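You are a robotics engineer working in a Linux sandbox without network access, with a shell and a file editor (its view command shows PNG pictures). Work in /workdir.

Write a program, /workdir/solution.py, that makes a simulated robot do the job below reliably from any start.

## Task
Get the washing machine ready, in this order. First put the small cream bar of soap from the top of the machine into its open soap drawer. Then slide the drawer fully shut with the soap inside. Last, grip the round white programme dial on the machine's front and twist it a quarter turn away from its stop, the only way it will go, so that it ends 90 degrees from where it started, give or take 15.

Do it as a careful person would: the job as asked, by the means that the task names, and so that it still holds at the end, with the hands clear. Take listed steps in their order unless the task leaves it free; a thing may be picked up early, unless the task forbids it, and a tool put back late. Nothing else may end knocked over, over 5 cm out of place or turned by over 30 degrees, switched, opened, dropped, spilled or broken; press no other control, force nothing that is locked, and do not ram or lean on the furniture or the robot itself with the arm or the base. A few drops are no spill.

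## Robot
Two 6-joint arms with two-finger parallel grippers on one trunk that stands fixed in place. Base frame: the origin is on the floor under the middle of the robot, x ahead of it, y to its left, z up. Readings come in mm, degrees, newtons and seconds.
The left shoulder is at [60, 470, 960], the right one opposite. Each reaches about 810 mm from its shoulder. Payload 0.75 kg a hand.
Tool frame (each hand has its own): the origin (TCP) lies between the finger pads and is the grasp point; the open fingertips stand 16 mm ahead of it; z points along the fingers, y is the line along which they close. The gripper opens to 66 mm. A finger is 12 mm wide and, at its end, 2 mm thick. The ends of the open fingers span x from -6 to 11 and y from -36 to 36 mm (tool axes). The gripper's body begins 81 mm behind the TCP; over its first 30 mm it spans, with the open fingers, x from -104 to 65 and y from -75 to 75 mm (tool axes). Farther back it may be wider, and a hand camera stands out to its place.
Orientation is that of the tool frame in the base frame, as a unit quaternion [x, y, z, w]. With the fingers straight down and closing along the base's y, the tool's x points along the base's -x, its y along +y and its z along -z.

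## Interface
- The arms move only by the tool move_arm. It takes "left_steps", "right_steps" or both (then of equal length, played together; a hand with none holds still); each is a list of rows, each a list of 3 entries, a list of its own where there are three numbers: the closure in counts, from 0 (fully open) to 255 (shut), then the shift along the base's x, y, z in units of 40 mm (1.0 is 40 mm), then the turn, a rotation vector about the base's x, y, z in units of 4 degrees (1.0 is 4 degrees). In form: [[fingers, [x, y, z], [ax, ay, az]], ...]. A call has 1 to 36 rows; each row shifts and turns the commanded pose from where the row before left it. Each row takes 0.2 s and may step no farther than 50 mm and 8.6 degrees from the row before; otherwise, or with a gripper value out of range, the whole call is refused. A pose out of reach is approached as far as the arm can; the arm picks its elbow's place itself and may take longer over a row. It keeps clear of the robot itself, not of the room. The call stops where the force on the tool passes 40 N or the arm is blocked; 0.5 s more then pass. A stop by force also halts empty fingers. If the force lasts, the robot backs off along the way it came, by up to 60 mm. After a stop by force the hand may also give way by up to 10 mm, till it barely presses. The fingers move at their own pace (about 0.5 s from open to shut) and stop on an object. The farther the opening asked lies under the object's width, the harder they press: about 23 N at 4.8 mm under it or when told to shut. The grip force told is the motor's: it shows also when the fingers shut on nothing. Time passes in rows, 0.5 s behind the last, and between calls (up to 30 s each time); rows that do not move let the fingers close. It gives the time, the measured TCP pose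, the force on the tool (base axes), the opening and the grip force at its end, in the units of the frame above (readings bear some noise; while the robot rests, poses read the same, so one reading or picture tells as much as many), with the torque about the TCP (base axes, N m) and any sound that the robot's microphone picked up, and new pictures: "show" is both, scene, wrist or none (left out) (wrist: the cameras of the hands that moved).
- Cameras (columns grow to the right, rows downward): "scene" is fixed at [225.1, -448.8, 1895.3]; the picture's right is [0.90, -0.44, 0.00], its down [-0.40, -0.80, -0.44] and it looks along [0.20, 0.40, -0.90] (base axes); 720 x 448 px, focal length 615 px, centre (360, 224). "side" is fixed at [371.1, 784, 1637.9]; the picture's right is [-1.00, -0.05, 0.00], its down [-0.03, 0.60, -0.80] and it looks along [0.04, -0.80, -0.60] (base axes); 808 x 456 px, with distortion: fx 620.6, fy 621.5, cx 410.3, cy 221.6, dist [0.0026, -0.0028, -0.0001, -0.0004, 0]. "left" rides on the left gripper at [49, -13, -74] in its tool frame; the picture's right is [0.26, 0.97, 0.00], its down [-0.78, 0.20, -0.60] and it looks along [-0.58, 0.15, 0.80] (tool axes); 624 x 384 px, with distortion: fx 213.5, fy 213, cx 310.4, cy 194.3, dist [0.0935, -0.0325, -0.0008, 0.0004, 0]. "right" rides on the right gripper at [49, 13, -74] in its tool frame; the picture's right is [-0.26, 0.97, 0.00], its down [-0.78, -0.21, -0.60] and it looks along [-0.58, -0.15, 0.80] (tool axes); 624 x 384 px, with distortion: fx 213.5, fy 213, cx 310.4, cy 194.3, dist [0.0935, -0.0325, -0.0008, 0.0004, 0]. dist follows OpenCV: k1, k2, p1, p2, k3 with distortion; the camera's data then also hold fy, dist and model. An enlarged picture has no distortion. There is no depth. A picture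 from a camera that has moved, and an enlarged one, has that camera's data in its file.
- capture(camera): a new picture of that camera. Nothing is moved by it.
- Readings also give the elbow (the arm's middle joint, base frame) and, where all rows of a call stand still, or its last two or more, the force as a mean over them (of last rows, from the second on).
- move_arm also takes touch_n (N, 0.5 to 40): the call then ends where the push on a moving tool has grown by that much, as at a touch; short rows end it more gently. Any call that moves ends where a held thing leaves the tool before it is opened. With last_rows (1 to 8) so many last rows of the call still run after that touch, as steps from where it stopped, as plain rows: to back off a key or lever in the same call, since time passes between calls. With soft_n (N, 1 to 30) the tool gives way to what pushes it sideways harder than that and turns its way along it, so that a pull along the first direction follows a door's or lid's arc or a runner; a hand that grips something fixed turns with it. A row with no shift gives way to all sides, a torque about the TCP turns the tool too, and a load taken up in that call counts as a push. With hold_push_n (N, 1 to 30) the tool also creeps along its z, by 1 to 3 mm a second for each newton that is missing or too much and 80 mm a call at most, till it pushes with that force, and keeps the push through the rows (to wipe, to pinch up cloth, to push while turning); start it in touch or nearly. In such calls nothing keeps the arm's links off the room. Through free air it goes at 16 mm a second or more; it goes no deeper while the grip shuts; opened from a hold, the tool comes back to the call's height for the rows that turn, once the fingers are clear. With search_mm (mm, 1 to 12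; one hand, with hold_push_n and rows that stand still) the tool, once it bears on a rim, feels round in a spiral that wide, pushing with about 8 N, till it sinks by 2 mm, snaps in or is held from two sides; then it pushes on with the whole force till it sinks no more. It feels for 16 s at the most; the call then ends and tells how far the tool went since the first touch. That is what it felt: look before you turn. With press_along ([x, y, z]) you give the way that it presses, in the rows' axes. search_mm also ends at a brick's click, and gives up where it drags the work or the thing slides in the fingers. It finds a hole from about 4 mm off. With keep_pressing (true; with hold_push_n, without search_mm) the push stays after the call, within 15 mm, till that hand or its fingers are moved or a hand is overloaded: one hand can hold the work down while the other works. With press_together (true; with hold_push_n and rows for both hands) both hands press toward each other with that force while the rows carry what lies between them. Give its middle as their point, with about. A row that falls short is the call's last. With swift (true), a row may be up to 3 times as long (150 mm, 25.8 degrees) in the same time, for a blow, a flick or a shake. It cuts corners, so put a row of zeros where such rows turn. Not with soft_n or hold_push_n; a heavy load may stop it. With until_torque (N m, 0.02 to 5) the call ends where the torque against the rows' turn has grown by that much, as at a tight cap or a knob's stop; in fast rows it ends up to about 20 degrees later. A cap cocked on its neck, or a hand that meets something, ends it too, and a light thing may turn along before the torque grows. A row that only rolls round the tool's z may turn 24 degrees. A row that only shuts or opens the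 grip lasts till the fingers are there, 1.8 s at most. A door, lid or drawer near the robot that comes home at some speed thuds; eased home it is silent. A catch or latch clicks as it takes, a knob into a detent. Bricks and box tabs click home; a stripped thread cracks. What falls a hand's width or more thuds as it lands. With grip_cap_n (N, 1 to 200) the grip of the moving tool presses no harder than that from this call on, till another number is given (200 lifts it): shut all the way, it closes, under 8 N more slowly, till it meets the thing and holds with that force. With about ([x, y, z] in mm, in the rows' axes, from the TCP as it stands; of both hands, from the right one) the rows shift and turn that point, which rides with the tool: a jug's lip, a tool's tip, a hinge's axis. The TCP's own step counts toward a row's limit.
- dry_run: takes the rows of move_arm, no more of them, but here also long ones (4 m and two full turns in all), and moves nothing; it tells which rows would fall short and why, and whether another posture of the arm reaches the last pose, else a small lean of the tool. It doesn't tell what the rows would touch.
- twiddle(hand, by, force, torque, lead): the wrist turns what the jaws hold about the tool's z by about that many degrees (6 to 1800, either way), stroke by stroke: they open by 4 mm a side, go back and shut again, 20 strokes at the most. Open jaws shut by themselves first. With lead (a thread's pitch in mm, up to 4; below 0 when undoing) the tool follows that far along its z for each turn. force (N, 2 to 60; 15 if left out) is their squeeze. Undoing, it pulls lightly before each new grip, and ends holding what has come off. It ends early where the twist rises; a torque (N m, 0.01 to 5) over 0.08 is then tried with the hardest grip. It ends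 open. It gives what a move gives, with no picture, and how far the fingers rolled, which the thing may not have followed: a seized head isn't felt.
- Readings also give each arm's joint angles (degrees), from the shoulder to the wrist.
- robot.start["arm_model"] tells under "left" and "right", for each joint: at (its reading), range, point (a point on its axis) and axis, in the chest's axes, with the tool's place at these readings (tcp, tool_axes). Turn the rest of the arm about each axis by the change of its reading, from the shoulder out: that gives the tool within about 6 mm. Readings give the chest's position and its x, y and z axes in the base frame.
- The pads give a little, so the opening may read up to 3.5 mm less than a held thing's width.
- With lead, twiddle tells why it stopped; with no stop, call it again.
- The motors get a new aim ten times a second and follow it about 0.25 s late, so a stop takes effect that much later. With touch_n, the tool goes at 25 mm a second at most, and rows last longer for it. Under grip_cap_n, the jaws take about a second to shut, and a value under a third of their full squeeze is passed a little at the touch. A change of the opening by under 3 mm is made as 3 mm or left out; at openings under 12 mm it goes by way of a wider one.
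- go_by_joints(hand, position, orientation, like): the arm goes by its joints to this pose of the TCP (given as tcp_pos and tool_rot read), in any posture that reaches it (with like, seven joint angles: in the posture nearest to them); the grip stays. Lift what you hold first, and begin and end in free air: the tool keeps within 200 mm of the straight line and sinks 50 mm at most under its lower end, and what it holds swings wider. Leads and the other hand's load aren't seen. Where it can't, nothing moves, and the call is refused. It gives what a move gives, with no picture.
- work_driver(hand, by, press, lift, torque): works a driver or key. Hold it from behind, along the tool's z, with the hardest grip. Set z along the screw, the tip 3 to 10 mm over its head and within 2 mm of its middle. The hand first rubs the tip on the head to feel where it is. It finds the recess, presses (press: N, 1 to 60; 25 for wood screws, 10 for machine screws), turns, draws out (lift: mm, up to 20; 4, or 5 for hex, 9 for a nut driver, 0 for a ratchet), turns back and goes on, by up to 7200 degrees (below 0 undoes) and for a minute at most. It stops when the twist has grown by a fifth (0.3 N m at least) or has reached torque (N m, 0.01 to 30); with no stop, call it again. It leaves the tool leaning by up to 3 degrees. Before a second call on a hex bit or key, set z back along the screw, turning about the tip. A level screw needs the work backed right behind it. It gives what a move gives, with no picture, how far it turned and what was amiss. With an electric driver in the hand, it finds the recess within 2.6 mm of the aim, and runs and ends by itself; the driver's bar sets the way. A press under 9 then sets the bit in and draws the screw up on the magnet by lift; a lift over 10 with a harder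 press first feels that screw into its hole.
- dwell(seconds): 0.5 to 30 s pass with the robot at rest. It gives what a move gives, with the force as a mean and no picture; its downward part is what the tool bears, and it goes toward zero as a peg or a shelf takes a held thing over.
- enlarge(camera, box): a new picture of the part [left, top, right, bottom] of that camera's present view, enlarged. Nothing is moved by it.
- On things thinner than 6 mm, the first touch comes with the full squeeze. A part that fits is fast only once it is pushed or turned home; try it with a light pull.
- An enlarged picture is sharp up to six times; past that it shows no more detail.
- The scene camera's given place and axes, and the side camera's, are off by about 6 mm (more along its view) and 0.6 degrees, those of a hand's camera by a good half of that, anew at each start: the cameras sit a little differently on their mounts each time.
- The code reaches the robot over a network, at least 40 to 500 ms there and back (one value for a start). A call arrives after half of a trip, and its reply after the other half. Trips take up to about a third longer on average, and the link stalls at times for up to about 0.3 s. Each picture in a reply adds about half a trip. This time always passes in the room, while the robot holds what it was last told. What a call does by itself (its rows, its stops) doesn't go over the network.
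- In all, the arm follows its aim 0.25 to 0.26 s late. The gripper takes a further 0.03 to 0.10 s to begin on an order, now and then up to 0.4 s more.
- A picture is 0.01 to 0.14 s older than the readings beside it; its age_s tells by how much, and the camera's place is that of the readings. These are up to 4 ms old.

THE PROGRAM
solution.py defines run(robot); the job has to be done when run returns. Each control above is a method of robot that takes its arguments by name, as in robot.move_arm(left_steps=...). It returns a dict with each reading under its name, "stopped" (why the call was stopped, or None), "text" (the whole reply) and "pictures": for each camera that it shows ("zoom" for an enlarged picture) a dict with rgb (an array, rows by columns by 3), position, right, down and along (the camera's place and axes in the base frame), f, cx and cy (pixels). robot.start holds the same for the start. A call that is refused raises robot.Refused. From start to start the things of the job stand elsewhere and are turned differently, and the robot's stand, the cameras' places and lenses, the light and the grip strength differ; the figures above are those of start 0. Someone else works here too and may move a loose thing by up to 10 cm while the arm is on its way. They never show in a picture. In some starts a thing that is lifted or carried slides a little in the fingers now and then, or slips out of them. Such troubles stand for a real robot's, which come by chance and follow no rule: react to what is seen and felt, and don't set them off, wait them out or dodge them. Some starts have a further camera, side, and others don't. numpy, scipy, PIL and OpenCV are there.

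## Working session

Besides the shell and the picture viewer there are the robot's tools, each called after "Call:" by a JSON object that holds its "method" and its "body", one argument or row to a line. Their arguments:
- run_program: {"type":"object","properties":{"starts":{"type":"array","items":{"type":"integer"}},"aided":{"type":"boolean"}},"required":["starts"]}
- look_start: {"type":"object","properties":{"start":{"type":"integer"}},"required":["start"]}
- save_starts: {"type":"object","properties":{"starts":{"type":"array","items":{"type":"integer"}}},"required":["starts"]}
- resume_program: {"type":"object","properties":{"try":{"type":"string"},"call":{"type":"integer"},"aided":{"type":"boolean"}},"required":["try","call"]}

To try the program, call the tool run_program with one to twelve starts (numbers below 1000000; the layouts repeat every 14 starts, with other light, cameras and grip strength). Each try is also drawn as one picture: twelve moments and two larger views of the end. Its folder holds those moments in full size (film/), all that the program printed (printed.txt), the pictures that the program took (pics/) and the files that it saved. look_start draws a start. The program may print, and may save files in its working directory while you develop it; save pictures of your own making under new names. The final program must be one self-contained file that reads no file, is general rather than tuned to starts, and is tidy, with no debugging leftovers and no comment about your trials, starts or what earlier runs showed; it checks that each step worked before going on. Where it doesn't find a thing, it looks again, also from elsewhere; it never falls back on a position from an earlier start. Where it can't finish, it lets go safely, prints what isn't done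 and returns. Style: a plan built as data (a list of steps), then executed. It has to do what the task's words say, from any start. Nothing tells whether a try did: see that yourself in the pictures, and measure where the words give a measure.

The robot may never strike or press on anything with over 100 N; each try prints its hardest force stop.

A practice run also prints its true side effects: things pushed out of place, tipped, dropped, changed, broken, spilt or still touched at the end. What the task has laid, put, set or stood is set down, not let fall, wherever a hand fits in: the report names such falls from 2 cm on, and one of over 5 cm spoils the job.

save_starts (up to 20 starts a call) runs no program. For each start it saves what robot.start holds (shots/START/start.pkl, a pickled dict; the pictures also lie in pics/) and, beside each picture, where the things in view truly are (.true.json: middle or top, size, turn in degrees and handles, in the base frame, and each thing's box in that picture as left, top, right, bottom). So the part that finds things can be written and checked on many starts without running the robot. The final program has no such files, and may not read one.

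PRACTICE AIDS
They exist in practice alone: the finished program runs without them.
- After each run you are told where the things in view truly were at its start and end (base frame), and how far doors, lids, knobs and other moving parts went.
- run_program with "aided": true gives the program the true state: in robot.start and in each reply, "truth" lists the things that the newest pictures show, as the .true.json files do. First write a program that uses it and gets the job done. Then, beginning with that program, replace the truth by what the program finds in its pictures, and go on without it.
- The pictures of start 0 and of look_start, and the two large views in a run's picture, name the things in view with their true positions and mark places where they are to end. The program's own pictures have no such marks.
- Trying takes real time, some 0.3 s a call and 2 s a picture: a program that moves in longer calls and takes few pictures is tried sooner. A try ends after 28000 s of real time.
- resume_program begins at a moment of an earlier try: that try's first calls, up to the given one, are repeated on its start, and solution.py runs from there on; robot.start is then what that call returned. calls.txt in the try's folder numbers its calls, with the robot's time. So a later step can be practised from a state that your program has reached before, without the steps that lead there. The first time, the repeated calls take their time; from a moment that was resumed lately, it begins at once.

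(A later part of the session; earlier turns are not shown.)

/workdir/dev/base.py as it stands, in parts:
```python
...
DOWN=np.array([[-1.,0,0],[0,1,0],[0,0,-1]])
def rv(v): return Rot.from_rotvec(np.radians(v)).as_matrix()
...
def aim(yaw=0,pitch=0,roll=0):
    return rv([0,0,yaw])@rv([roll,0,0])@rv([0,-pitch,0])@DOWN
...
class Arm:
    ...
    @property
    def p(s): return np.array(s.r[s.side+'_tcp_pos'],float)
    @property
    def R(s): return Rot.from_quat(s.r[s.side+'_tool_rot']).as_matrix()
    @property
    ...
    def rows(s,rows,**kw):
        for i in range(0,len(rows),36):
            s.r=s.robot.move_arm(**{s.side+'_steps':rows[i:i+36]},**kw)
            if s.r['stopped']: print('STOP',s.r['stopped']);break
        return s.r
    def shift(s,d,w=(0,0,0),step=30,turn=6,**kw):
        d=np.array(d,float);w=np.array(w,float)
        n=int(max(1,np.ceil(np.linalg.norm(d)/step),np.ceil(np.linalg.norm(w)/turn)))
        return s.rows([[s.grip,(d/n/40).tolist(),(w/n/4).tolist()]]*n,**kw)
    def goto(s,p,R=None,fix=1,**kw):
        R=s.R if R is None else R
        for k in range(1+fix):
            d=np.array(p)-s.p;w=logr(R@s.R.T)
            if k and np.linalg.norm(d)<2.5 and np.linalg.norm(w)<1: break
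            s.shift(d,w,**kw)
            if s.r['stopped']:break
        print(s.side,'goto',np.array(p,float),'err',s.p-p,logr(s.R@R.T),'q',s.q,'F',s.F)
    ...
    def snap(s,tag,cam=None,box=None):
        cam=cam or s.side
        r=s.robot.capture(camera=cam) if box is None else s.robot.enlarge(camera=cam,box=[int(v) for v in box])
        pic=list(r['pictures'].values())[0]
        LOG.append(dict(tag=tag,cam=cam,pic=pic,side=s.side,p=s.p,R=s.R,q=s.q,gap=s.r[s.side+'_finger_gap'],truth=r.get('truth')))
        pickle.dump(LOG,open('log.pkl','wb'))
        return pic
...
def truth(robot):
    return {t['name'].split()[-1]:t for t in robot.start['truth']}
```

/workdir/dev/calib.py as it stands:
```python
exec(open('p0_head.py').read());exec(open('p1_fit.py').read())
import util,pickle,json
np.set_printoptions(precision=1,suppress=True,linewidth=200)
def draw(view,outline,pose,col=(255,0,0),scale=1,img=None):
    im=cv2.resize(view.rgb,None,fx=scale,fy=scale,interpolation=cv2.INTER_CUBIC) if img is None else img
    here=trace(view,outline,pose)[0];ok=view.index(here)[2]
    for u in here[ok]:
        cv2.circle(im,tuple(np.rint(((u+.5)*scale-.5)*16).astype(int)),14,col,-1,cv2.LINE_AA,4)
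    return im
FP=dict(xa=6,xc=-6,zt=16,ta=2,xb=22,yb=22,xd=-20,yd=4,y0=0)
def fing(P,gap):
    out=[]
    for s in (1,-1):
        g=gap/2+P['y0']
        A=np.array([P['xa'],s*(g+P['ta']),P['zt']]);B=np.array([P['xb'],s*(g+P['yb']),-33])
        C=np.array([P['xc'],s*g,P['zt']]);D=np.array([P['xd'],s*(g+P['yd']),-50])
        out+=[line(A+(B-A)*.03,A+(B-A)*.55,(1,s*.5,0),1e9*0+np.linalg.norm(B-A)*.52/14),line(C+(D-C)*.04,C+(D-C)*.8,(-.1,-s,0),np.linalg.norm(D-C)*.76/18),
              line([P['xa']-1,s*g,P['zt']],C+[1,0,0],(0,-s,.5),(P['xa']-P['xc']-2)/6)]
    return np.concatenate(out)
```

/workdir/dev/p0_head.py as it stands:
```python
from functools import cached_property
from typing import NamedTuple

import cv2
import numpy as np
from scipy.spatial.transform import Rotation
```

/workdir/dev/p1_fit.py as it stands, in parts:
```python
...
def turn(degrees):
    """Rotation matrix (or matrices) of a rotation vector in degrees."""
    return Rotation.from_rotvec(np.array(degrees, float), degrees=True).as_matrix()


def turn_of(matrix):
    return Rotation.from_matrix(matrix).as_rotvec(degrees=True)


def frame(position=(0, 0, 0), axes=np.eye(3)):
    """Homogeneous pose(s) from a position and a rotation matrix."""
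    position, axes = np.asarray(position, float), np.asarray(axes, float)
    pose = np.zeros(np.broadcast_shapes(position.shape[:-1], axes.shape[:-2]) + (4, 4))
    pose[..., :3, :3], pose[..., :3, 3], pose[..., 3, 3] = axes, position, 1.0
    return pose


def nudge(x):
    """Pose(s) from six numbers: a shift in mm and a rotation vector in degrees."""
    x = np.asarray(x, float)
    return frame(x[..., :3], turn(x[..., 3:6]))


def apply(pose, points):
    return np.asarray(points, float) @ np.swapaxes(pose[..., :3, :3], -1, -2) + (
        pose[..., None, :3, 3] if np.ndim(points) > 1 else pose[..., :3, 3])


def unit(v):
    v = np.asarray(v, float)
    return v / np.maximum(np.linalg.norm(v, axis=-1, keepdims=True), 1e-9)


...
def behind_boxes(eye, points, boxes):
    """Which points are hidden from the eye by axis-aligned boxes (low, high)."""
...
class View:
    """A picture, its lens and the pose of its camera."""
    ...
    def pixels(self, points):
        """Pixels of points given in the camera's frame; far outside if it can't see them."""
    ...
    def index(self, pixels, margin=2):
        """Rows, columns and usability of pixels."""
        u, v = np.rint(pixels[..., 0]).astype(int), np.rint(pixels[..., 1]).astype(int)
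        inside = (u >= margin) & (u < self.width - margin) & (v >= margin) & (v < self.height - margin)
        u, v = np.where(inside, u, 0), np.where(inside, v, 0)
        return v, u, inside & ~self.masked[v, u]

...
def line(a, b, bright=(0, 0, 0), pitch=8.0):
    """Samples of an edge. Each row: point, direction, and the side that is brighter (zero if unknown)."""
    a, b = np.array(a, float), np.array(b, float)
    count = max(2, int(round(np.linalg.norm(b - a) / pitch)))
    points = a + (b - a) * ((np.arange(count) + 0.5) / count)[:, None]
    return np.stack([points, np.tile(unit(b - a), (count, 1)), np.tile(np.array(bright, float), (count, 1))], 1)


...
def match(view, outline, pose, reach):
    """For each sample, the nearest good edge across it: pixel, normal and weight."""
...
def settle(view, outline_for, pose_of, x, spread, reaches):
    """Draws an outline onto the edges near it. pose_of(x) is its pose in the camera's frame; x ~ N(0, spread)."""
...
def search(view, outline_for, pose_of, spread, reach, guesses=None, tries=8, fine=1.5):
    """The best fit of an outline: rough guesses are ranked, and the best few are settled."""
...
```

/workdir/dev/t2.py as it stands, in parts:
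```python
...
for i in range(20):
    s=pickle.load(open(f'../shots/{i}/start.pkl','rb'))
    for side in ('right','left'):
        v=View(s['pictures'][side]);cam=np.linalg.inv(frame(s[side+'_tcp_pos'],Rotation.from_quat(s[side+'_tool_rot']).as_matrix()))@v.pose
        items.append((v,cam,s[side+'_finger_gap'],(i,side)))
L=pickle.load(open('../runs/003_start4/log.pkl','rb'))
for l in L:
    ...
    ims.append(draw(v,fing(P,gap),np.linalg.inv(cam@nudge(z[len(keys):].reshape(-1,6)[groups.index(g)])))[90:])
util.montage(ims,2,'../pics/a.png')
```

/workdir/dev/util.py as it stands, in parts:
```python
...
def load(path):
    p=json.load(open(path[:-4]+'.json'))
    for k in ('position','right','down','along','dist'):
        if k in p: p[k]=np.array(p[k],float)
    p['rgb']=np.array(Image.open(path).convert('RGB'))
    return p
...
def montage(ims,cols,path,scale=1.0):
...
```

View /workdir/pics/a.png

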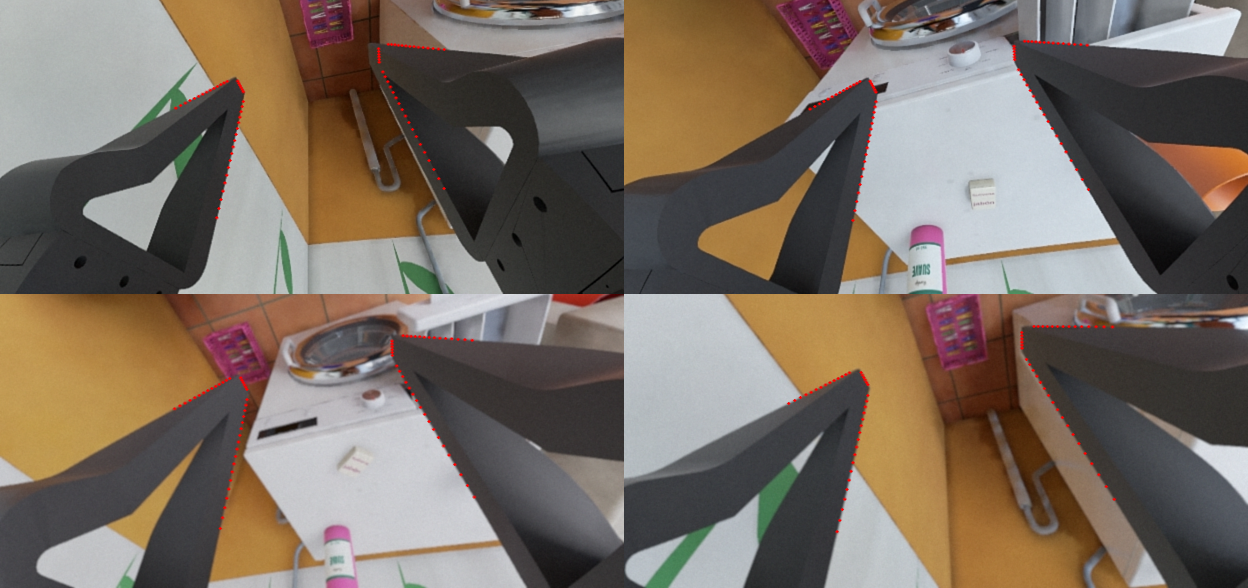

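```bash
cd /workdir/dev; cat >> calib.py <<'EOF'
MP=dict(xf=-1,yl=299,yr=-299,zt=849,xb=600,ya=95,yb=266,t=3,d1=136,d2=181,td=2,zr=816,zd=815,xw=-148,pi=-152,po=-170,p0=81,p1=288,pz1=826,pz0=730,
        hx=-196,h0=125,h1=245,hz=763,zf=734,dy0=-270,dy1=-140,dz0=785,dz1=810,dr=24,dx=-22,fr=19.5,fx=-24,cy1=78,cz0=728,cz1=826)
def circle(x,r,z,inward,n=28):
    a=np.arange(n)*2*np.pi/n;e=np.column_stack([0*a,np.cos(a),np.sin(a)])
    return np.stack([np.array([x,0,z])+r*e,np.column_stack([0*a,-np.sin(a),np.cos(a)]),-inward*e],1)
def ln(a,b,br,n): return line(a,b,br,np.linalg.norm(np.array(a,float)-b)/n)
def machine(P):
    g=type('P',(),P);o={};Z=(0,0,0)
    o['front']=ln([g.xf,g.yr+8,g.zt],[g.xf,g.yl-8,g.zt],Z,50)
    o['left']=ln([8,g.yl,g.zt],[g.xb-8,g.yl,g.zt],(0,-1,0),30);o['right']=ln([8,g.yr,g.zt],[g.xb-8,g.yr,g.zt],(0,1,0),30)
    o['back']=ln([g.xb,g.yr+8,g.zt],[g.xb,g.yl-8,g.zt],(-1,0,0),20)
    for n,y0,y1,z in(('a',g.ya,g.ya+g.t,g.zr),('b',g.yb-g.t,g.yb,g.zr),('d1',g.d1-g.td/2,g.d1+g.td/2,g.zd),('d2',g.d2-g.td/2,g.d2+g.td/2,g.zd)):
        o[n+'0']=ln([g.xw+12,y0,z],[15,y0,z],(0,1,0),18);o[n+'1']=ln([g.xw+12,y1,z],[15,y1,z],(0,-1,0),18)
    o['w']=ln([g.xw,g.ya+12,g.zr],[g.xw,g.yb-12,g.zr],(-1,0,0),18)
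    o['po']=ln([g.po,g.p0+6,g.pz1],[g.po,g.p1-6,g.pz1],(1,0,0),24);o['pi']=ln([g.pi,g.p0+6,g.pz1],[g.pi,g.p1-6,g.pz1],(-1,0,0),24)
    for n,y,s in(('p0',g.p0,1),('p1',g.p1,-1)):
        o[n+'t']=ln([g.po+4,y,g.pz1],[g.pi-4,y,g.pz1],(0,s,0),4)
        o[n+'o']=ln([g.po,y,g.pz1-8],[g.po,y,g.pz0+8],Z,8);o[n+'i']=ln([g.pi,y,g.pz1-8],[g.pi,y,g.pz0+8],Z,8)
    o['pb']=ln([g.po,g.p0+6,g.pz0],[g.po,g.p1-6,g.pz0],(0,0,1),16)
    o['h']=ln([g.hx,g.h0+3,g.hz],[g.hx,g.h1-3,g.hz],(1,0,0),12)
    o['h0']=ln([g.hx+3,g.h0,g.hz],[g.po-3,g.h0,g.hz],(0,1,0),4);o['h1']=ln([g.hx+3,g.h1,g.hz],[g.po-3,g.h1,g.hz],(0,-1,0),4)
    o['f1']=ln([g.xw+12,g.d2+g.td/2,g.zf],[0,g.d2+g.td/2,g.zf],Z,14);o['f2']=ln([g.xw+12,g.yb-g.t,g.zf],[0,g.yb-g.t,g.zf],Z,14)
    o['f3']=ln([g.xw,g.d2+10,g.zf],[g.xw,g.yb-14,g.zf],Z,8)
    x=-.7
    o['D0']=ln([x,g.dy0+3,g.dz0],[x,g.dy1-3,g.dz0],(0,0,-1),12);o['D1']=ln([x,g.dy0+3,g.dz1],[x,g.dy1-3,g.dz1],(0,0,1),12)
    o['D2']=ln([x,g.dy0,g.dz0+2],[x,g.dy0,g.dz1-2],(0,-1,0),5);o['D3']=ln([x,g.dy1,g.dz0+2],[x,g.dy1,g.dz1-2],(0,1,0),5)
    o['face']=circle(g.fx,g.fr,776,-1)
    o['c1']=ln([x,g.cy1,g.cz0+6],[x,g.cy1,g.cz1-6],(0,-1,0),10)
    return o
def boxes(P):
    g=type('P',(),P);e=.6
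    B=[([g.xf+1.5,g.yr+1.5,830],[g.xb-1.5,g.yl-1.5,g.zt-.5]),([g.xf+2.5,g.yr+2.5,0],[g.xb-2.5,g.cy1-1,830]),([g.po+e,g.p0+e,g.pz0+e],[g.pi-e,g.p1-e,g.pz1-e]),([g.hx+e,g.h0+e,g.hz-20],[g.po,g.h1-e,g.hz-e]),([g.xw-g.t+e,g.ya+e,g.zf-3],[g.xw-e,g.yb-e,g.zr-e]),([g.xw,g.ya+e,g.zf-3],[30,g.yb-e,g.zf-e])]
    for y0,y1,z in((g.ya,g.ya+g.t,g.zr),(g.yb-g.t,g.yb,g.zr),(g.d1-g.td/2,g.d1+g.td/2,g.zd),(g.d2-g.td/2,g.d2+g.td/2,g.zd)): B.append(([g.xw,y0+.3,g.zf],[30,y1-.3,z-e]))
    return B
def fmask(view,cam,gap):
    m=np.zeros(view.masked.shape,np.uint8)
    for s in(1,-1):
        g=gap/2;V=np.array([[x,s*(g+y),z] for x,y,z in[(10,-2,19),(10,4,19),(-4,-2,19),(-4,4,19),(22,1,-33),(22,25,-33),(-20,1,-33),(-20,25,-33),(22,3,-45),(22,28,-45),(-27,3,-58),(0,28,-58)]])
        Q=apply(np.linalg.inv(cam),V);u=Q[:,:2]/np.maximum(Q[:,2:],3);r2=np.minimum((u**2).sum(1,keepdims=True),1.4);u=u*(1+.0935*r2-.0325*r2**2)*view.focal+view.centre
        cv2.fillConvexPoly(m,cv2.convexHull(u.astype(np.int32)),1)
    return cv2.dilate(m,np.ones((7,7),np.uint8))>0
EOF
cat > t3.py <<'EOF'
from calib import *
import sys
from scipy.optimize import least_squares
items=[]
for run,O in(('004_start4',[476,-165,0]),('004_start0',[526,-165,0]),('004_start2',[576,-215,0]),('003_start4',[476,-165,0])):
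    for l in pickle.load(open(f'../runs/{run}/log.pkl','rb')):
        v=View(l['pic']);Mi=frame(-np.array(O,float))
        if l['cam']=='right':
            if l['tag'] not in('f0','f1','f2','f5','f6','f7','f8','drawer1','drawer2','dial0','dial1','dial2'):continue
            H=frame(l['p'],l['R']);cam=np.linalg.inv(H)@v.pose;v.masked=fmask(v,cam,l['gap'])
            items.append(dict(v=v,A=Mi@H,B=cam,sp=np.array([7,7,7,3,3,3.]),n=run+l['tag'],reach=14))
        elif l['tag'] in('scene','scene_drawer','side_drawer'):
            items.append(dict(v=v,A=Mi@v.pose,B=np.eye(4),sp=np.array([5,5,8,.45,.45,.45]),n=run+l['tag'],reach=10))
for k in (1,2,4):
    v=View(util.load(f'../runs/002_start4/pics/00{k}_zoom.png'));items.append(dict(v=v,A=frame([-476,165,0])@v.pose,B=np.eye(4),sp=np.array([5,5,8,.45,.45,.45]),n=f'z{k}',reach=14))
for i in range(20):
    s=pickle.load(open(f'../shots/{i}/start.pkl','rb'));O=[t for c in s['pictures'] for t in json.load(open(f'../shots/{i}/pics/000_{c}.true.json'))['things'] if 'drawer' in t['name']][0]['handles'][0];O=np.array([O[0]+194,O[1]-185,0])
    for c in('scene','side'):
        v=View(s['pictures'][c]);items.append(dict(v=v,A=frame(-O)@v.pose,B=np.eye(4),sp=np.array([5,5,8,.45,.45,.45]),n=f'{i}{c}',reach=6))
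import os
P=json.load(open('MP.json')) if os.path.exists('MP.json') else dict(MP)
for k in MP:P.setdefault(k,MP[k])
X=pickle.load(open('X.pkl','rb')) if os.path.exists('X.pkl') else {}
keys=list(P);P0=np.array([P[k] for k in keys],float)
def vis(o,B,pose): return ~behind_boxes(np.linalg.inv(pose)[:3,3],o[:,0],B)
for rnd,rch in enumerate(eval(sys.argv[1])):
    o=np.concatenate(list(machine(P).values()));B=boxes(P)
    for it in items:
        pf=lambda x,it=it:np.linalg.inv(it['A']@nudge(x)@it['B']);it['pf']=pf
        if it['n'] not in X or rch<0: f=search(it['v'],lambda p:o[vis(o,B,p)],pf,it['sp'],it['reach'],tries=6,fine=3)
        else: f=settle(it['v'],lambda p:o[vis(o,B,p)],pf,X[it['n']],it['sp'],[4,3,2])
        X[it['n']]=f.x;it['f']=f
        sc=np.clip(it['v'].focal[0]/np.linalg.norm(np.linalg.inv(f.pose)[:3,3]-[-60,150,800]),.6,2)
        e,n,w=match(it['v'],o,f.pose,abs(rch)*sc);it['m']=(e,n,w*vis(o,B,f.pose)*(f.support>.25))
    # Gauss-Newton on model and poses
    for _ in range(3):
        nk=len(keys);p=np.array([P[k] for k in keys],float);O0=np.concatenate(list(machine(P).values()))[:,0]
        dO=np.array([np.concatenate(list(machine({**P,k:P[k]+.01}).values()))[:,0] for k in keys])
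        Hh=np.eye(nk)/100.;g=(p-P0)/100.;blocks=[]
        for it in items:
            e,n,w=it['m'];v=it['v'];x=X[it['n']];sp=it['sp']
            r=lambda T,Q:((v.pixels(apply(T,Q))-e)*n).sum(-1)
            r0=r(it['pf'](x),O0);Jm=(r(it['pf'](x),dO)-r0).T/.01;Jp=(r(it['pf'](x+np.diag(sp*1e-3)),O0)-r0).T*1e3
            W=w/(1+(r0/(abs(rch)*.5))**2)**2*.5
            App=Jp.T@(Jp*W[:,None])+np.eye(6);Apm=Jp.T@(Jm*W[:,None]);gp=Jp.T@(W*r0)+x/sp
            Hh+=Jm.T@(Jm*W[:,None])-Apm.T@np.linalg.solve(App,Apm);g+=Jm.T@(W*r0)-Apm.T@np.linalg.solve(App,gp);blocks.append((App,Apm,gp))
        for k,val in(('zt',849),('fx',-24)):
            i=keys.index(k);Hh[i,i]+=25 if k=='zt' else 0;g[i]+=(p[i]-val)*(25 if k=='zt' else 0)
        dp=-np.linalg.solve(Hh,g);P=dict(zip(keys,(p+dp).tolist()))
        for it,(App,Apm,gp) in zip(items,blocks):X[it['n']]=X[it['n']]-it['sp']*np.linalg.solve(App,gp+Apm@dp)
print({k:round(a,1) for k,a in P.items()})
json.dump(P,open('MP.json','w'));pickle.dump(X,open('X.pkl','wb'))
o=np.concatenate(list(machine(P).values()));B=boxes(P);ims={}
for it in items:
    T=it['pf'](X[it['n']]);ims[it['n']]=draw(it['v'],o[vis(o,B,T)],T)
    if len(sys.argv)>2 and it['reach']>6: print(it['n'],X[it['n']],round(it['f'].support,2),it['f'].count)
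pickle.dump(ims,open('ims.pkl','wb'))
util.montage([ims[k] for k in('z1','z4','004_start4f1','003_start4dial2')],2,'../pics/a.png')
EOF
time python3 t3.py "[5,4]"
```

```text
{'xf': 0.5, 'yl': 295.4, 'yr': -304.4, 'zt': 847.9, 'xb': 599.3, 'ya': 95.0, 'yb': 269.7, 't': 3.7, 'd1': 137.8, 'd2': 181.9, 'td': 3.4, 'zr': 815.6, 'zd': 814.0, 'xw': -148.0, 'pi': -152.0, 'po': -170.6, 'p0': 79.5, 'p1': 289.6, 'pz1': 823.8, 'pz0': 732.8, 'hx': -197.1, 'h0': 124.8, 'h1': 246.2, 'hz': 766.0, 'zf': 733.2, 'dy0': -279.1, 'dy1': -135.5, 'dz0': 781.7, 'dz1': 810.2, 'dr': 24.0, 'dx': -22.0, 'fr': 20.4, 'fx': -21.5, 'cy1': 73.4, 'cz0': 727.1, 'cz1': 825.3}
real	0m54.052s
user	0m53.661s
sys	0m2.678s
```

View /workdir/pics/a.png

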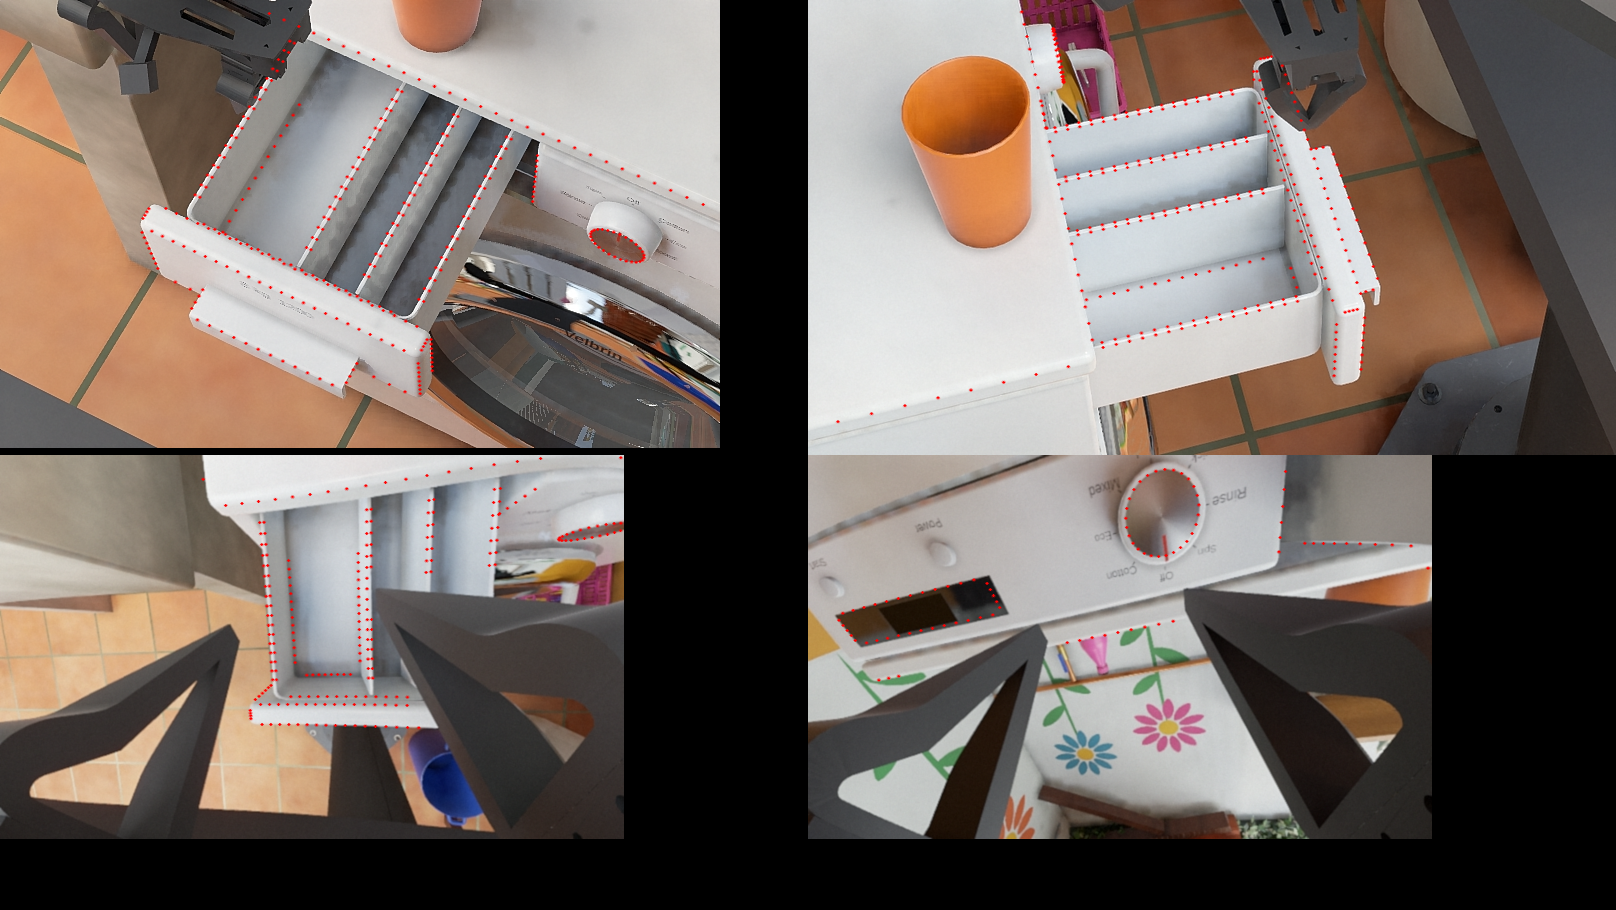

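```bash
cd /workdir/dev; python3 - <<'EOF'
import json
P=json.load(open('MP.json'));P['dy1']=-130;P['dy0']=-280;json.dump(P,open('MP.json','w'))
EOF
time python3 t3.py "[-4,3,3,2.5,2,2]" v | cut -c1-700
```

```text
{'xf': 0.8, 'yl': 294.8, 'yr': -304.3, 'zt': 848.3, 'xb': 589.6, 'ya': 94.7, 'yb': 269.5, 't': 3.8, 'd1': 137.6, 'd2': 181.5, 'td': 3.6, 'zr': 816.3, 'zd': 814.5, 'xw': -147.7, 'pi': -152.0, 'po': -170.2, 'p0': 79.5, 'p1': 289.3, 'pz1': 824.3, 'pz0': 733.3, 'hx': -196.8, 'h0': 124.3, 'h1': 245.8, 'hz': 767.0, 'zf': 732.3, 'dy0': -278.9, 'dy1': -130.6, 'dz0': 781.7, 'dz1': 811.6, 'dr': 24.0, 'dx': -22.0, 'fr': 20.5, 'fx': -20.9, 'cy1': 73.2, 'cz0': 727.1, 'cz1': 825.4}
004_start4scene [ 4.7  2.4 -8.6  0.1  0.4  0. ] 0.93 452
004_start4scene_drawer [ 5.2 -1.5 -8.7 -0.1  0.4  0.1] 0.81 339
004_start4side_drawer [ 3.7 -1.2  5.1  0.2  0.2  0.1] 0.77 313
004_start4f0 [ 1.4  2.5  1.8 -0.  -1.6  0.4] 0.79 225
004_start4f1 [-4.6  4.6  3.4  1.  -0.5  0.4] 0.78 241
004_start4f2 [-5.7  4.5  3.   1.   0.1  1.1] 0.73 147
004_start4f5 [-4.6  4.2  3.1  1.  -0.5  0.3] 0.77 252
004_start4f6 [-3.   5.5  3.8 -0.3 -1.4  0.7] 0.87 196
004_start4f7 [-2.6 10.2  2.2 -1.  -0.7 -0.2] 0.78 118
004_start4f8 [-2.9 11.6  3.2 -1.6 -0.6 -0.1] 0.8 90
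004_start0scene [ 0.4 -2.2 -0.1  0.3  0.1  0.2] 0.86 456
004_start0scene_drawer [ 1.9 -1.5  0.4  0.4  0.   0.2] 0.85 329
004_start0side_drawer [ 2.6  1.1 -1.3 -0.  -0.1 -0.3] 0.77 333
004_start0f0 [-1.7 -3.3 -9.6  3.2  1.1 -1.7] 0.88 250
004_start0f1 [ -1.2  -2.6 -10.1   3.7   0.6  -1.9] 0.76 224
004_start0f2 [-1.3 -3.3 -9.5  3.5  0.1 -1.7] 0.71 169
004_start0f5 [ -1.7  -2.2 -10.1   3.7   0.7  -1.8] 0.75 229
004_start0f6 [ -6.6  -1.2 -11.6   2.9  -1.8  -1.5] 0.9 213
004_start0f7 [-13.4   6.3 -13.7   0.8  -3.8  -1.9] 0.76 146
004_start0f8 [-13.4  10.9 -14.3  -0.4  -4.2  -2.4] 0.84 92
004_start2scene [-4.7 -4.3 -6.3  0.3 -0.4  0.1] 0.75 375
004_start2scene_drawer [-6.1 -3.7 -5.2  0.4 -0.3  0.1] 0.69 325
004_start2side_drawer [ 1.9 -2.2 -1.3 -0.5 -0.1  0.1] 0.78 321
004_start2f0 [-5.6  6.2  7.3 -0.1 -2.8  4.4] 0.8 249
004_start2f1 [-4.1  9.2  9.   0.1 -3.1  4.4] 0.78 222
004_start2f2 [-2.6 10.   9.3 -0.3 -3.4  4.8] 0.72 159
004_start2f5 [-5.3  9.1  8.5  0.1 -2.6  4.3] 0.75 244
004_start2f6 [-1.4 13.  11.4 -2.1 -2.4  5.2] 0.83 175
004_start2f7 [ 4.7 17.6 11.1 -2.8 -0.2  4.1] 0.76 97
004_start2f8 [ 4.7 18.6 13.1 -3.3  0.   4.2] 0.73 93
003_start4drawer1 [ 5.1  1.9  3.7 -0.5  1.   0.2] 0.85 256
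003_start4drawer2 [ 1.3  0.3  3.4 -0.5  1.5  0.5] 0.72 226
003_start4dial0 [ 3.5 -0.3  2.6  0.1  1.   0.7] 0.75 156
003_start4dial1 [ 0.2 -4.6  0.5  1.   3.2 -0.3] 0.56 117
003_start4dial2 [ 1.1 -6.6  3.5  1.9  0.5 -0.5] 0.9 89
z1 [ 5.  -1.1 -8.8 -0.1  0.4  0.1] 0.8 339
z2 [  2.4  -0.9 -11.9  -0.1   0.5   0.1] 0.82 98
z4 [ 2.9 -2.3  5.7  0.2  0.2  0.1] 0.76 317
real	1m7.443s
user	1m12.452s
sys	0m2.356s
```

```bash
cd /workdir/dev; cat > t2.py <<'EOF'
from calib import *
items=[]
for i in range(20):
    s=pickle.load(open(f'../shots/{i}/start.pkl','rb'))
    for side in ('right','left'):
        v=View(s['pictures'][side]);cam=np.linalg.inv(frame(s[side+'_tcp_pos'],Rotation.from_quat(s[side+'_tool_rot']).as_matrix()))@v.pose
        items.append((v,cam,s[side+'_finger_gap'],(i,side)))
for run,i,tags in(('003_start4',4,('open','g70','soap_far')),('004_start0',0,('f0','f1','f6')),('004_start2',2,('f0','f1','f6'))):
  for l in pickle.load(open(f'../runs/{run}/log.pkl','rb')):
    if l['tag'] in tags:
        v=View(l['pic']);items.append((v,np.linalg.inv(frame(l['p'],l['R']))@v.pose,l['gap'],(i,'right')))
P={'xa': 8.03, 'xc': -1.72, 'zt': 15.93, 'ta': 2.48, 'xb': 18.07, 'yb': 23.12, 'xd': -25.37, 'yd': 6.45, 'y0': 0.5}
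keys=list(P);sp=np.array([2.5,2.5,5,.35,.35,.35])
groups=sorted({it[3] for it in items});nk=len(keys)
for rnd in range(4):
    M=[];X={};S={}
    for v,cam,gap,g in items:
        o=fing(P,gap);f=search(v,lambda p:o,lambda x:np.linalg.inv(cam@nudge(x)),sp*1.3,8,tries=10)
        e,n,w=match(v,o,f.pose,3 if rnd<2 else 1.5);M.append((e,n,w*(f.support>.6)))
        if f.support>S.get(g,0):X[g]=f.x;S[g]=f.support
    for _ in range(4):
        N=nk+6*len(groups);H=np.zeros((N,N));G=np.zeros(N)
        H[:nk,:nk]=np.eye(nk)/400
        for k,val,w in(('zt',16,9),('y0',0,.25)):i=keys.index(k);H[i,i]+=w;G[i]+=w*(P[k]-val)
        for j,g in enumerate(groups):
            s=slice(nk+6*j,nk+6*j+6);H[s,s]+=np.eye(6);G[s]+=X[g]/sp
        for (v,cam,gap,g),(e,n,w) in zip(items,M):
            j=groups.index(g);idx=np.r_[0:nk,nk+6*j:nk+6*j+6]
            r=lambda x,Q:((v.pixels(apply(np.linalg.inv(cam@nudge(x)),fing(Q,gap)[:,0]))-e)*n).sum(-1)
            r0=r(X[g],P);J=np.column_stack([(r(X[g],{**P,k:P[k]+.01})-r0)/.01 for k in keys]+[(r(X[g]+d,P)-r0)*1e3 for d in np.diag(sp*1e-3)])
            W=w/(1+(r0/1.5)**2)**2;H[np.ix_(idx,idx)]+=J.T@(J*W[:,None]);G[idx]+=J.T@(W*r0)
        d=-np.linalg.solve(H,G);P={k:P[k]+d[i] for i,k in enumerate(keys)}
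        for j,g in enumerate(groups):X[g]=X[g]+sp*d[nk+6*j:nk+6*j+6]
    print({k:round(float(a),2) for k,a in P.items()}, np.array(list(X.values())).std(0),np.median(list(S.values())),min(S.values()))
for g in groups[1:12:2]:print(g,X[g],round(S[g],2))
ims=[]
for v,cam,gap,g in items[0:8:2]:
    ims.append(draw(v,fing(P,gap),np.linalg.inv(cam@nudge(X[g])))[90:])
util.montage(ims,2,'../pics/a.png');json.dump({k:float(a) for k,a in P.items()},open('FP.json','w'));pickle.dump(X,open('FX.pkl','wb'))
EOF
time python3 t2.py
```

```text
{'xa': 7.92, 'xc': -1.85, 'zt': 16.02, 'ta': 2.49, 'xb': 18.12, 'yb': 22.75, 'xd': -25.51, 'yd': 6.45, 'y0': 0.59} [2.6 1.7 4.3 0.1 0.2 0.2] 0.8958031789254561 0.6500332476408952
{'xa': 7.92, 'xc': -1.85, 'zt': 16.02, 'ta': 2.47, 'xb': 18.11, 'yb': 22.8, 'xd': -25.53, 'yd': 6.46, 'y0': 0.59} [2.6 1.7 4.3 0.1 0.2 0.2] 0.8968044140709979 0.6364766821548051
{'xa': 7.95, 'xc': -1.85, 'zt': 16.02, 'ta': 2.38, 'xb': 18.08, 'yb': 22.87, 'xd': -25.51, 'yd': 6.45, 'y0': 0.59} [2.6 1.7 4.3 0.1 0.2 0.2] 0.8967910805739242 0.6366199879893302
{'xa': 7.95, 'xc': -1.85, 'zt': 16.02, 'ta': 2.39, 'xb': 18.09, 'yb': 22.83, 'xd': -25.5, 'yd': 6.44, 'y0': 0.59} [2.6 1.7 4.3 0.1 0.2 0.2] 0.9036299016381211 0.6364578794231482
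(0, 'right') [ 3.3  0.6 -7.8  0.2  0.1  0.1] 0.93
(1, 'right') [-3.  -1.3 -0.1 -0.2 -0.2  0. ] 0.86
(2, 'right') [-1.4 -1.3  6.2 -0.  -0.   0.2] 0.97
(3, 'right') [-2.1  0.9 11.3 -0.1 -0.4  0. ] 0.95
(4, 'right') [ 4.  -1.4  1.3  0.3  0.1 -0.4] 0.97
(5, 'right') [ 1.9 -1.1  0.4 -0.1  0.2 -0. ] 0.9
real	0m59.296s
user	0m57.715s
sys	0m1.058s
```

View /workdir/pics/a.png

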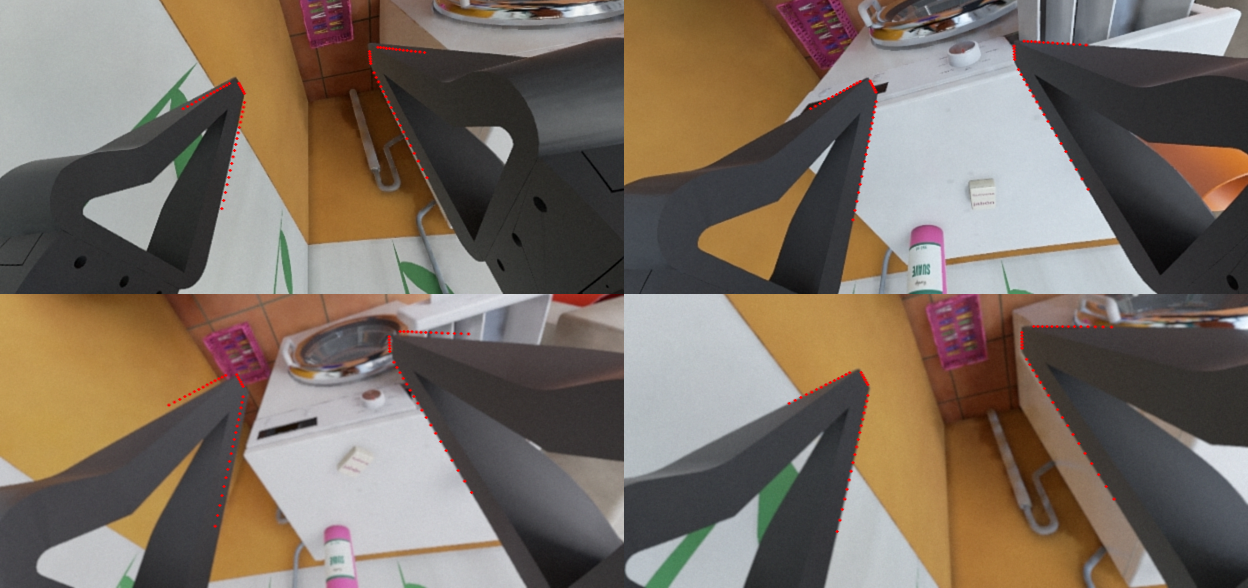

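```bash
cd /workdir/dev; cat > t4.py <<'EOF'
from calib import *
np.set_printoptions(precision=2)
s=pickle.load(open('../shots/0/start.pkl','rb'));m=s['arm_model']['right']
def fk(m,q):
    T=np.eye(4)
    for a,p,d in zip(m['axis'],m['point'],np.array(q)-m['at']):
        if np.any(a):
            R=turn(unit(a)*d);T=T@frame(np.array(p)-R@p,R)
    return frame([0,0,960])@T@frame(m['tcp'],Rotation.from_matrix(np.array(m['tool_axes']).T).as_matrix())
def six(T):return np.r_[T[:3,3],turn_of(T[:3,:3])]
FP=json.load(open('FP.json'));X=pickle.load(open('X.pkl','rb'))
NOM=frame([49,13,-74],Rotation.from_matrix(np.array([[-.26,.97,0],[-.78,-.21,-.6],[-.58,-.15,.8]]).T).as_matrix())
if __name__=='__main__':
  for i in(4,0,2):
    m=pickle.load(open(f'../shots/{i}/start.pkl','rb'))['arm_model']['right'];rows=[]
    for l in pickle.load(open(f'../runs/004_start{i}/log.pkl','rb')):
        n=f'004_start{i}'+l['tag']
        if l['cam']!='right' or n not in X:continue
        v=View(l['pic']);H=frame(l['p'],l['R']);K=fk(m,l['q'])
        o=fing(FP,l['gap']);f=search(v,lambda p:o,lambda x:np.linalg.inv(NOM@nudge(x)),[3,3,6,.2,.2,.2],8,tries=10)
        rows.append((l,v,H,K,f,H@nudge(X[n])@np.linalg.inv(H)@v.pose))
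    mount=NOM@nudge(np.median([r[4].x for r in rows],0));print(i,np.median([r[4].x for r in rows],0),np.std([r[4].x for r in rows],0))
    for l,v,H,K,f,C in rows:
        Tt=C@np.linalg.inv(mount);q=l['q'].copy()
        for _ in range(5):
            K0=fk(m,q);J=np.array([six(np.linalg.inv(K0)@fk(m,q+d*.01))/.01 for d in np.eye(7)]).T;q+=np.linalg.lstsq(J,six(np.linalg.inv(K0)@Tt),rcond=1e-6)[0]
        print(l['tag'],'read-fk',six(np.linalg.inv(K)@H).round(1),'cam-fk',six(np.linalg.inv(K@NOM)@v.pose).round(1),'err',(Tt[:3,3]-H[:3,3]).round(1),turn_of(Tt[:3,:3]@H[:3,:3].T).round(1),'dq',np.delete(q-l['q'],2).round(1))
EOF
python3 t4.py | sed 's/  */ /g'
```

```text
4 [ 3.08 -0.96 1.77 0.01 0.02 -0.19] [0.03 0.04 0.03 0.01 0.01 0.02]
f0 read-fk [ 0.3 0.3 -0.1 -0. 0. 0. ] cam-fk [ 0.6 0.1 -0.2 0.1 -0.1 -0.1] err [1.8 0.6 1.3] [ 0. 1.6 -0.5] dq [-0.6 0.7 -2. 2. 1.8 -1.5]
f1 read-fk [-0.3 -0.4 -0.3 -0. 0.1 -0. ] cam-fk [ 0.4 0.8 -0.4 0.1 -0.2 -0.1] err [-2.1 -2.6 -2.7] [1.2 0.7 0.1] dq [-0.2 -1.5 3.2 0.7 -2.4 0.9]
f2 read-fk [ 0.3 0.4 0. -0. -0. 0.1] cam-fk [ 1.3 -0.1 -0.1 0.1 -0.1 -0. ] err [-3.3 -2.9 -3.5] [ 1.5 0.1 -0.5] dq [-0. -1.6 3.7 -0.4 -2.8 2.4]
f5 read-fk [ 0.1 -0.1 -0.4 0.1 0. -0. ] cam-fk [ 1.2 -0.1 -0.1 -0. -0.2 0. ] err [-1.9 -2.6 -3.2] [1.1 0.8 0.1] dq [-0.3 -1.6 3.3 0.8 -2.4 0.8]
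f6 read-fk [ 0. -0. -0.3 -0.1 -0. 0.1] cam-fk [ 1. -0.3 -0.5 0. -0.1 -0. ] err [ 0.2 -3.5 -2.5] [ 0.4 1.4 -0.7] dq [-0.7 -0.1 -0.1 2.1 -0.2 -1.3]
f7 read-fk [-0.3 0.1 0.2 -0.1 -0. 0. ] cam-fk [ 1. -0. 0.5 0. -0. 0.1] err [-0.5 -8.1 -1.7] [-0.5 0.7 -0.9] dq [-0.5 -0.4 0.8 1. -0.1 -0.5]
f8 read-fk [-0.3 0.3 0.3 -0. -0.1 -0. ] cam-fk [ 1. -0.2 0.3 0. -0. -0.1] err [ 0.6 -9.3 -2.2] [-0.5 0.5 -1.6] dq [-0.5 -0.1 0.5 1.3 0. -0.4]
0 [ 3.5 1.5 -7.93 0.01 0. 0.01] [0.64 0.36 2.22 0. 0.01 0.01]
f0 read-fk [-0.2 0.4 0.1 0.1 -0. 0. ] cam-fk [ 0.4 1.2 0.3 0. -0.1 -0.2] err [-7.4 7.1 0.1] [ 2.1 -0.8 3.3] dq [ 0.4 -1.9 3.6 1. -4.8 -1.5]
f1 read-fk [-0.1 -0.2 -0.4 0.1 -0. -0. ] cam-fk [-0. 1.6 -0. 0.1 -0.1 -0.2] err [-7.1 6.5 0.5] [ 2.3 -0.4 3.7] dq [ 0.3 -4. 7.8 0.9 -7. -0.6]
f2 read-fk [-0.3 -0.4 -0.3 0.1 -0.1 -0.1] cam-fk [ 0. 1.9 0.7 0.1 -0.1 -0.3] err [-7.3 6.9 -0.5] [2.1 0.1 3.4] dq [ 0.3 -2.4 4.9 1.2 -5.4 -1.2]
f5 read-fk [ 0.2 -0. -0.1 0. -0. 0.1] cam-fk [ 1.9 1.3 5.9 -0.2 0.6 -0.2] err [-8.8 3.8 -6.1] [ 1.6 -0. 3.8] dq [ 0.3 -4.1 9.1 0.8 -7.4 -0.4]
f6 read-fk [ 0.2 -0. 0.3 0.1 0. 0. ] cam-fk [ 0.5 1.2 0.2 0.1 -0.1 -0.2] err [-11.4 5.7 -3.7] [1. 1.7 3.3] dq [ 0.3 -1.3 1.9 1.9 -3.2 -2.5]
f7 read-fk [ 0.1 0.3 0.3 -0. 0. -0. ] cam-fk [ 0.7 1.2 0.4 0.1 -0. -0.2] err [-15.3 -2.3 -11.7] [-1.3 3.7 1.8] dq [ 0.5 -0.9 2.3 1.7 -2.8 -2.1]
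f8 read-fk [-0. 0. 0.3 0. -0. -0. ] cam-fk [ 0.1 0.8 -0.4 0.1 -0.2 -0.3] err [-13.4 -6.5 -12.8] [-2.3 4. 0.7] dq [ 0.5 -0.8 2.2 2. -2.7 -2.4]
2 [-2.16 -1.84 5.9 0.01 -0.04 0.03] [0.02 0.03 0.06 0.01 0.01 0.02]
f0 read-fk [-0.1 -0.1 -0.2 0.1 -0. -0.1] cam-fk [-1.2 -0.7 -0.4 0.1 -0.1 -0.3] err [ 0.1 -8.2 -3. ] [ 1.6 3. -3.8] dq [-1.3 0.2 -0.6 2.9 2. 1.4]
f1 read-fk [ 0.2 -0.2 -0.2 0.1 0. 0. ] cam-fk [-0.5 -0.4 -0.2 0.1 -0.2 -0.2] err [ 2.2 -11.5 -4.1] [ 2. 3.4 -3.4] dq [-1.6 -0.9 1.5 3.3 0.3 1.6]
f2 read-fk [ 0.2 -0.2 -0.4 0. 0. 0. ] cam-fk [-0.7 -0.9 0.6 0. -0.2 -0.2] err [ 4.1 -11.6 -4.7] [ 1.8 3.7 -4. ] dq [-1.7 -0.1 -0.1 3.9 1.3 1. ]
f5 read-fk [-0.2 -0.3 -0.5 0.1 -0. -0.1] cam-fk [-0.5 -0.5 1.4 -0. -0.2 -0.2] err [ 1.1 -11.3 -6. ] [ 2. 2.9 -3.4] dq [-1.4 -1.4 2.8 2.7 -0.6 2.3]
f6 read-fk [-0.3 -0.1 0.2 0. -0. -0.1] cam-fk [-0.7 -0.4 0.1 0. -0.1 -0.2] err [ 4.6 -14.9 -3.5] [ 2.2 2.3 -5. ] dq [-2. 0.2 -0.7 4.6 1. -0.5]
f7 read-fk [ 0.6 0.3 0.1 -0. 0. 0.1] cam-fk [ 0. -0.4 1.7 0. -0.1 -0. ] err [ 8.4 -19.3 1. ] [ 2.2 0.2 -4.3] dq [-2.1 -0.3 -0.1 1.8 0.2 1.5]
f8 read-fk [-0.2 -0.2 0.2 -0.1 -0. 0. ] cam-fk [-1. -0.7 0.7 0. -0.2 -0.2] err [ 9.8 -20.1 3.5] [ 2.8 -0.1 -4.2] dq [-2.1 -0.4 -0.2 1.6 0.1 2. ]
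```

```bash
cd /workdir; sed -i "s/^        print(s.side,'goto'.*/        pass/" dev/base.py; cat dev/base.py > solution.py; cat >> solution.py <<'EOF'
def run(robot):
    T=truth(robot); O=np.array(T['dial']['pivot']); O[2]=0
    L=Arm(robot,'left');R=Arm(robot,'right')
    L.goto([330,250,1150],DOWN,fix=0); L.goto([300,640,1120],DOWN,fix=0)
    R.goto([330,-400,1100],aim(20,25),fix=0)
    R.goto(O+[-20,-60,1000],aim(10,30),fix=0)
    R.shift([0,0,0],R.R[:,2]*-180)
    FL=rv([0,0,180]);P=O+[-90,224,920]
    R.goto(P,aim(10,34)@FL,fix=0);cmd=np.zeros(3)
    def show(t): print(t,cmd,R.p-P,R.F,R.r['clock'],R.r['stopped'] or '',file=open('dyn.txt','a'))
    show('arrive')
    for k in range(2):R.r=robot.dwell(seconds=1.5);show('dwell')
    for d,n in(([0,0,-10],5),([0,0,10],7),([0,0,-10],3),([0,4,0],4),([0,-4,0],5),([4,0,0],3),([-4,0,0],4)):
        for k in range(n):
            R.shift(d);cmd+=d;show('step')
        R.r=robot.dwell(seconds=2);show('dwell')
    for tn in(3,6):
        R.shift([0,0,-50],step=5,touch_n=tn);cmd+=[0,0,-50];show('touch')
        R.shift([0,0,50]);cmd+=[0,0,50];show('up')
        R.r=robot.dwell(seconds=2);show('dwell')
EOF
```

```text
(no output)
```

Call:
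{"method": "run_program", "body": {
  "starts": [0],
  "aided": true
}}

```text
start 0: the program ran to its end; ended at 83 s after 52 calls; force stops 1, the hardest at 40 N; side effects: none; picture: runs/005_start0/film.png
truly, at the start (base frame, mm): guest soap middle [683.0, -202.0, 860.0], turned 152.0 degrees; washing machine soap drawer middle [437.0, 16.0, 770.0], slid to 170.0 (shut 0.0, open 200.0); washing machine program dial middle [516.0, -165.0, 776.0], turned to 0.0 degrees (shut 0.0, open 315.0); washing powder cup middle [685.0, 52.0, 905.0], turned -90.0 degrees
truly, at the end (base frame, mm): guest soap middle [683.0, -202.0, 860.0], turned 152.0 degrees; washing machine soap drawer middle [437.0, 16.0, 770.0], slid to 170.0 (shut 0.0, open 200.0); washing machine program dial middle [516.0, -165.0, 776.0], turned to 0.0 degrees (shut 0.0, open 315.0); washing powder cup middle [685.0, 52.0, 905.0], turned -90.0 degrees; washing machine power button middle [524.0, -320.0, 760.0], slid to -0.0 (shut 0.0, open 2.0)
truly, parts that move: washing machine soap drawer slides from 0 (shut) to 200 (open) mm: 170 at the start, 170 to 170 on the way, 170 at the end; washing machine program dial turns from 0 (shut) to 315 (open) degrees: 0 at the start, 0 to 0 on the way, 0 at the end; washing machine start button slides from 0 (shut) to 2 (open) mm: -0 at the start, -0 to -0 on the way, -0 at the end; washing machine power button slides from 0 (shut) to 2 (open) mm: -0 at the start, -0 to -0 on the way, -0 at the end
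STOP stopped in row 1 (right hand): the force on the tool passed its limit at 40 N (the readings are from after the stop); the commanded pose is now the measured one
STOP stopped in row 2 (right hand): the force on the tool changed by as much as was asked; the commanded pose now lies on the row's line, as far along as the tool got
STOP stopped in row 2 (right hand): the force on the tool changed by as much as was asked; the commanded pose now lies on the row's line, as far along as the tool got
```

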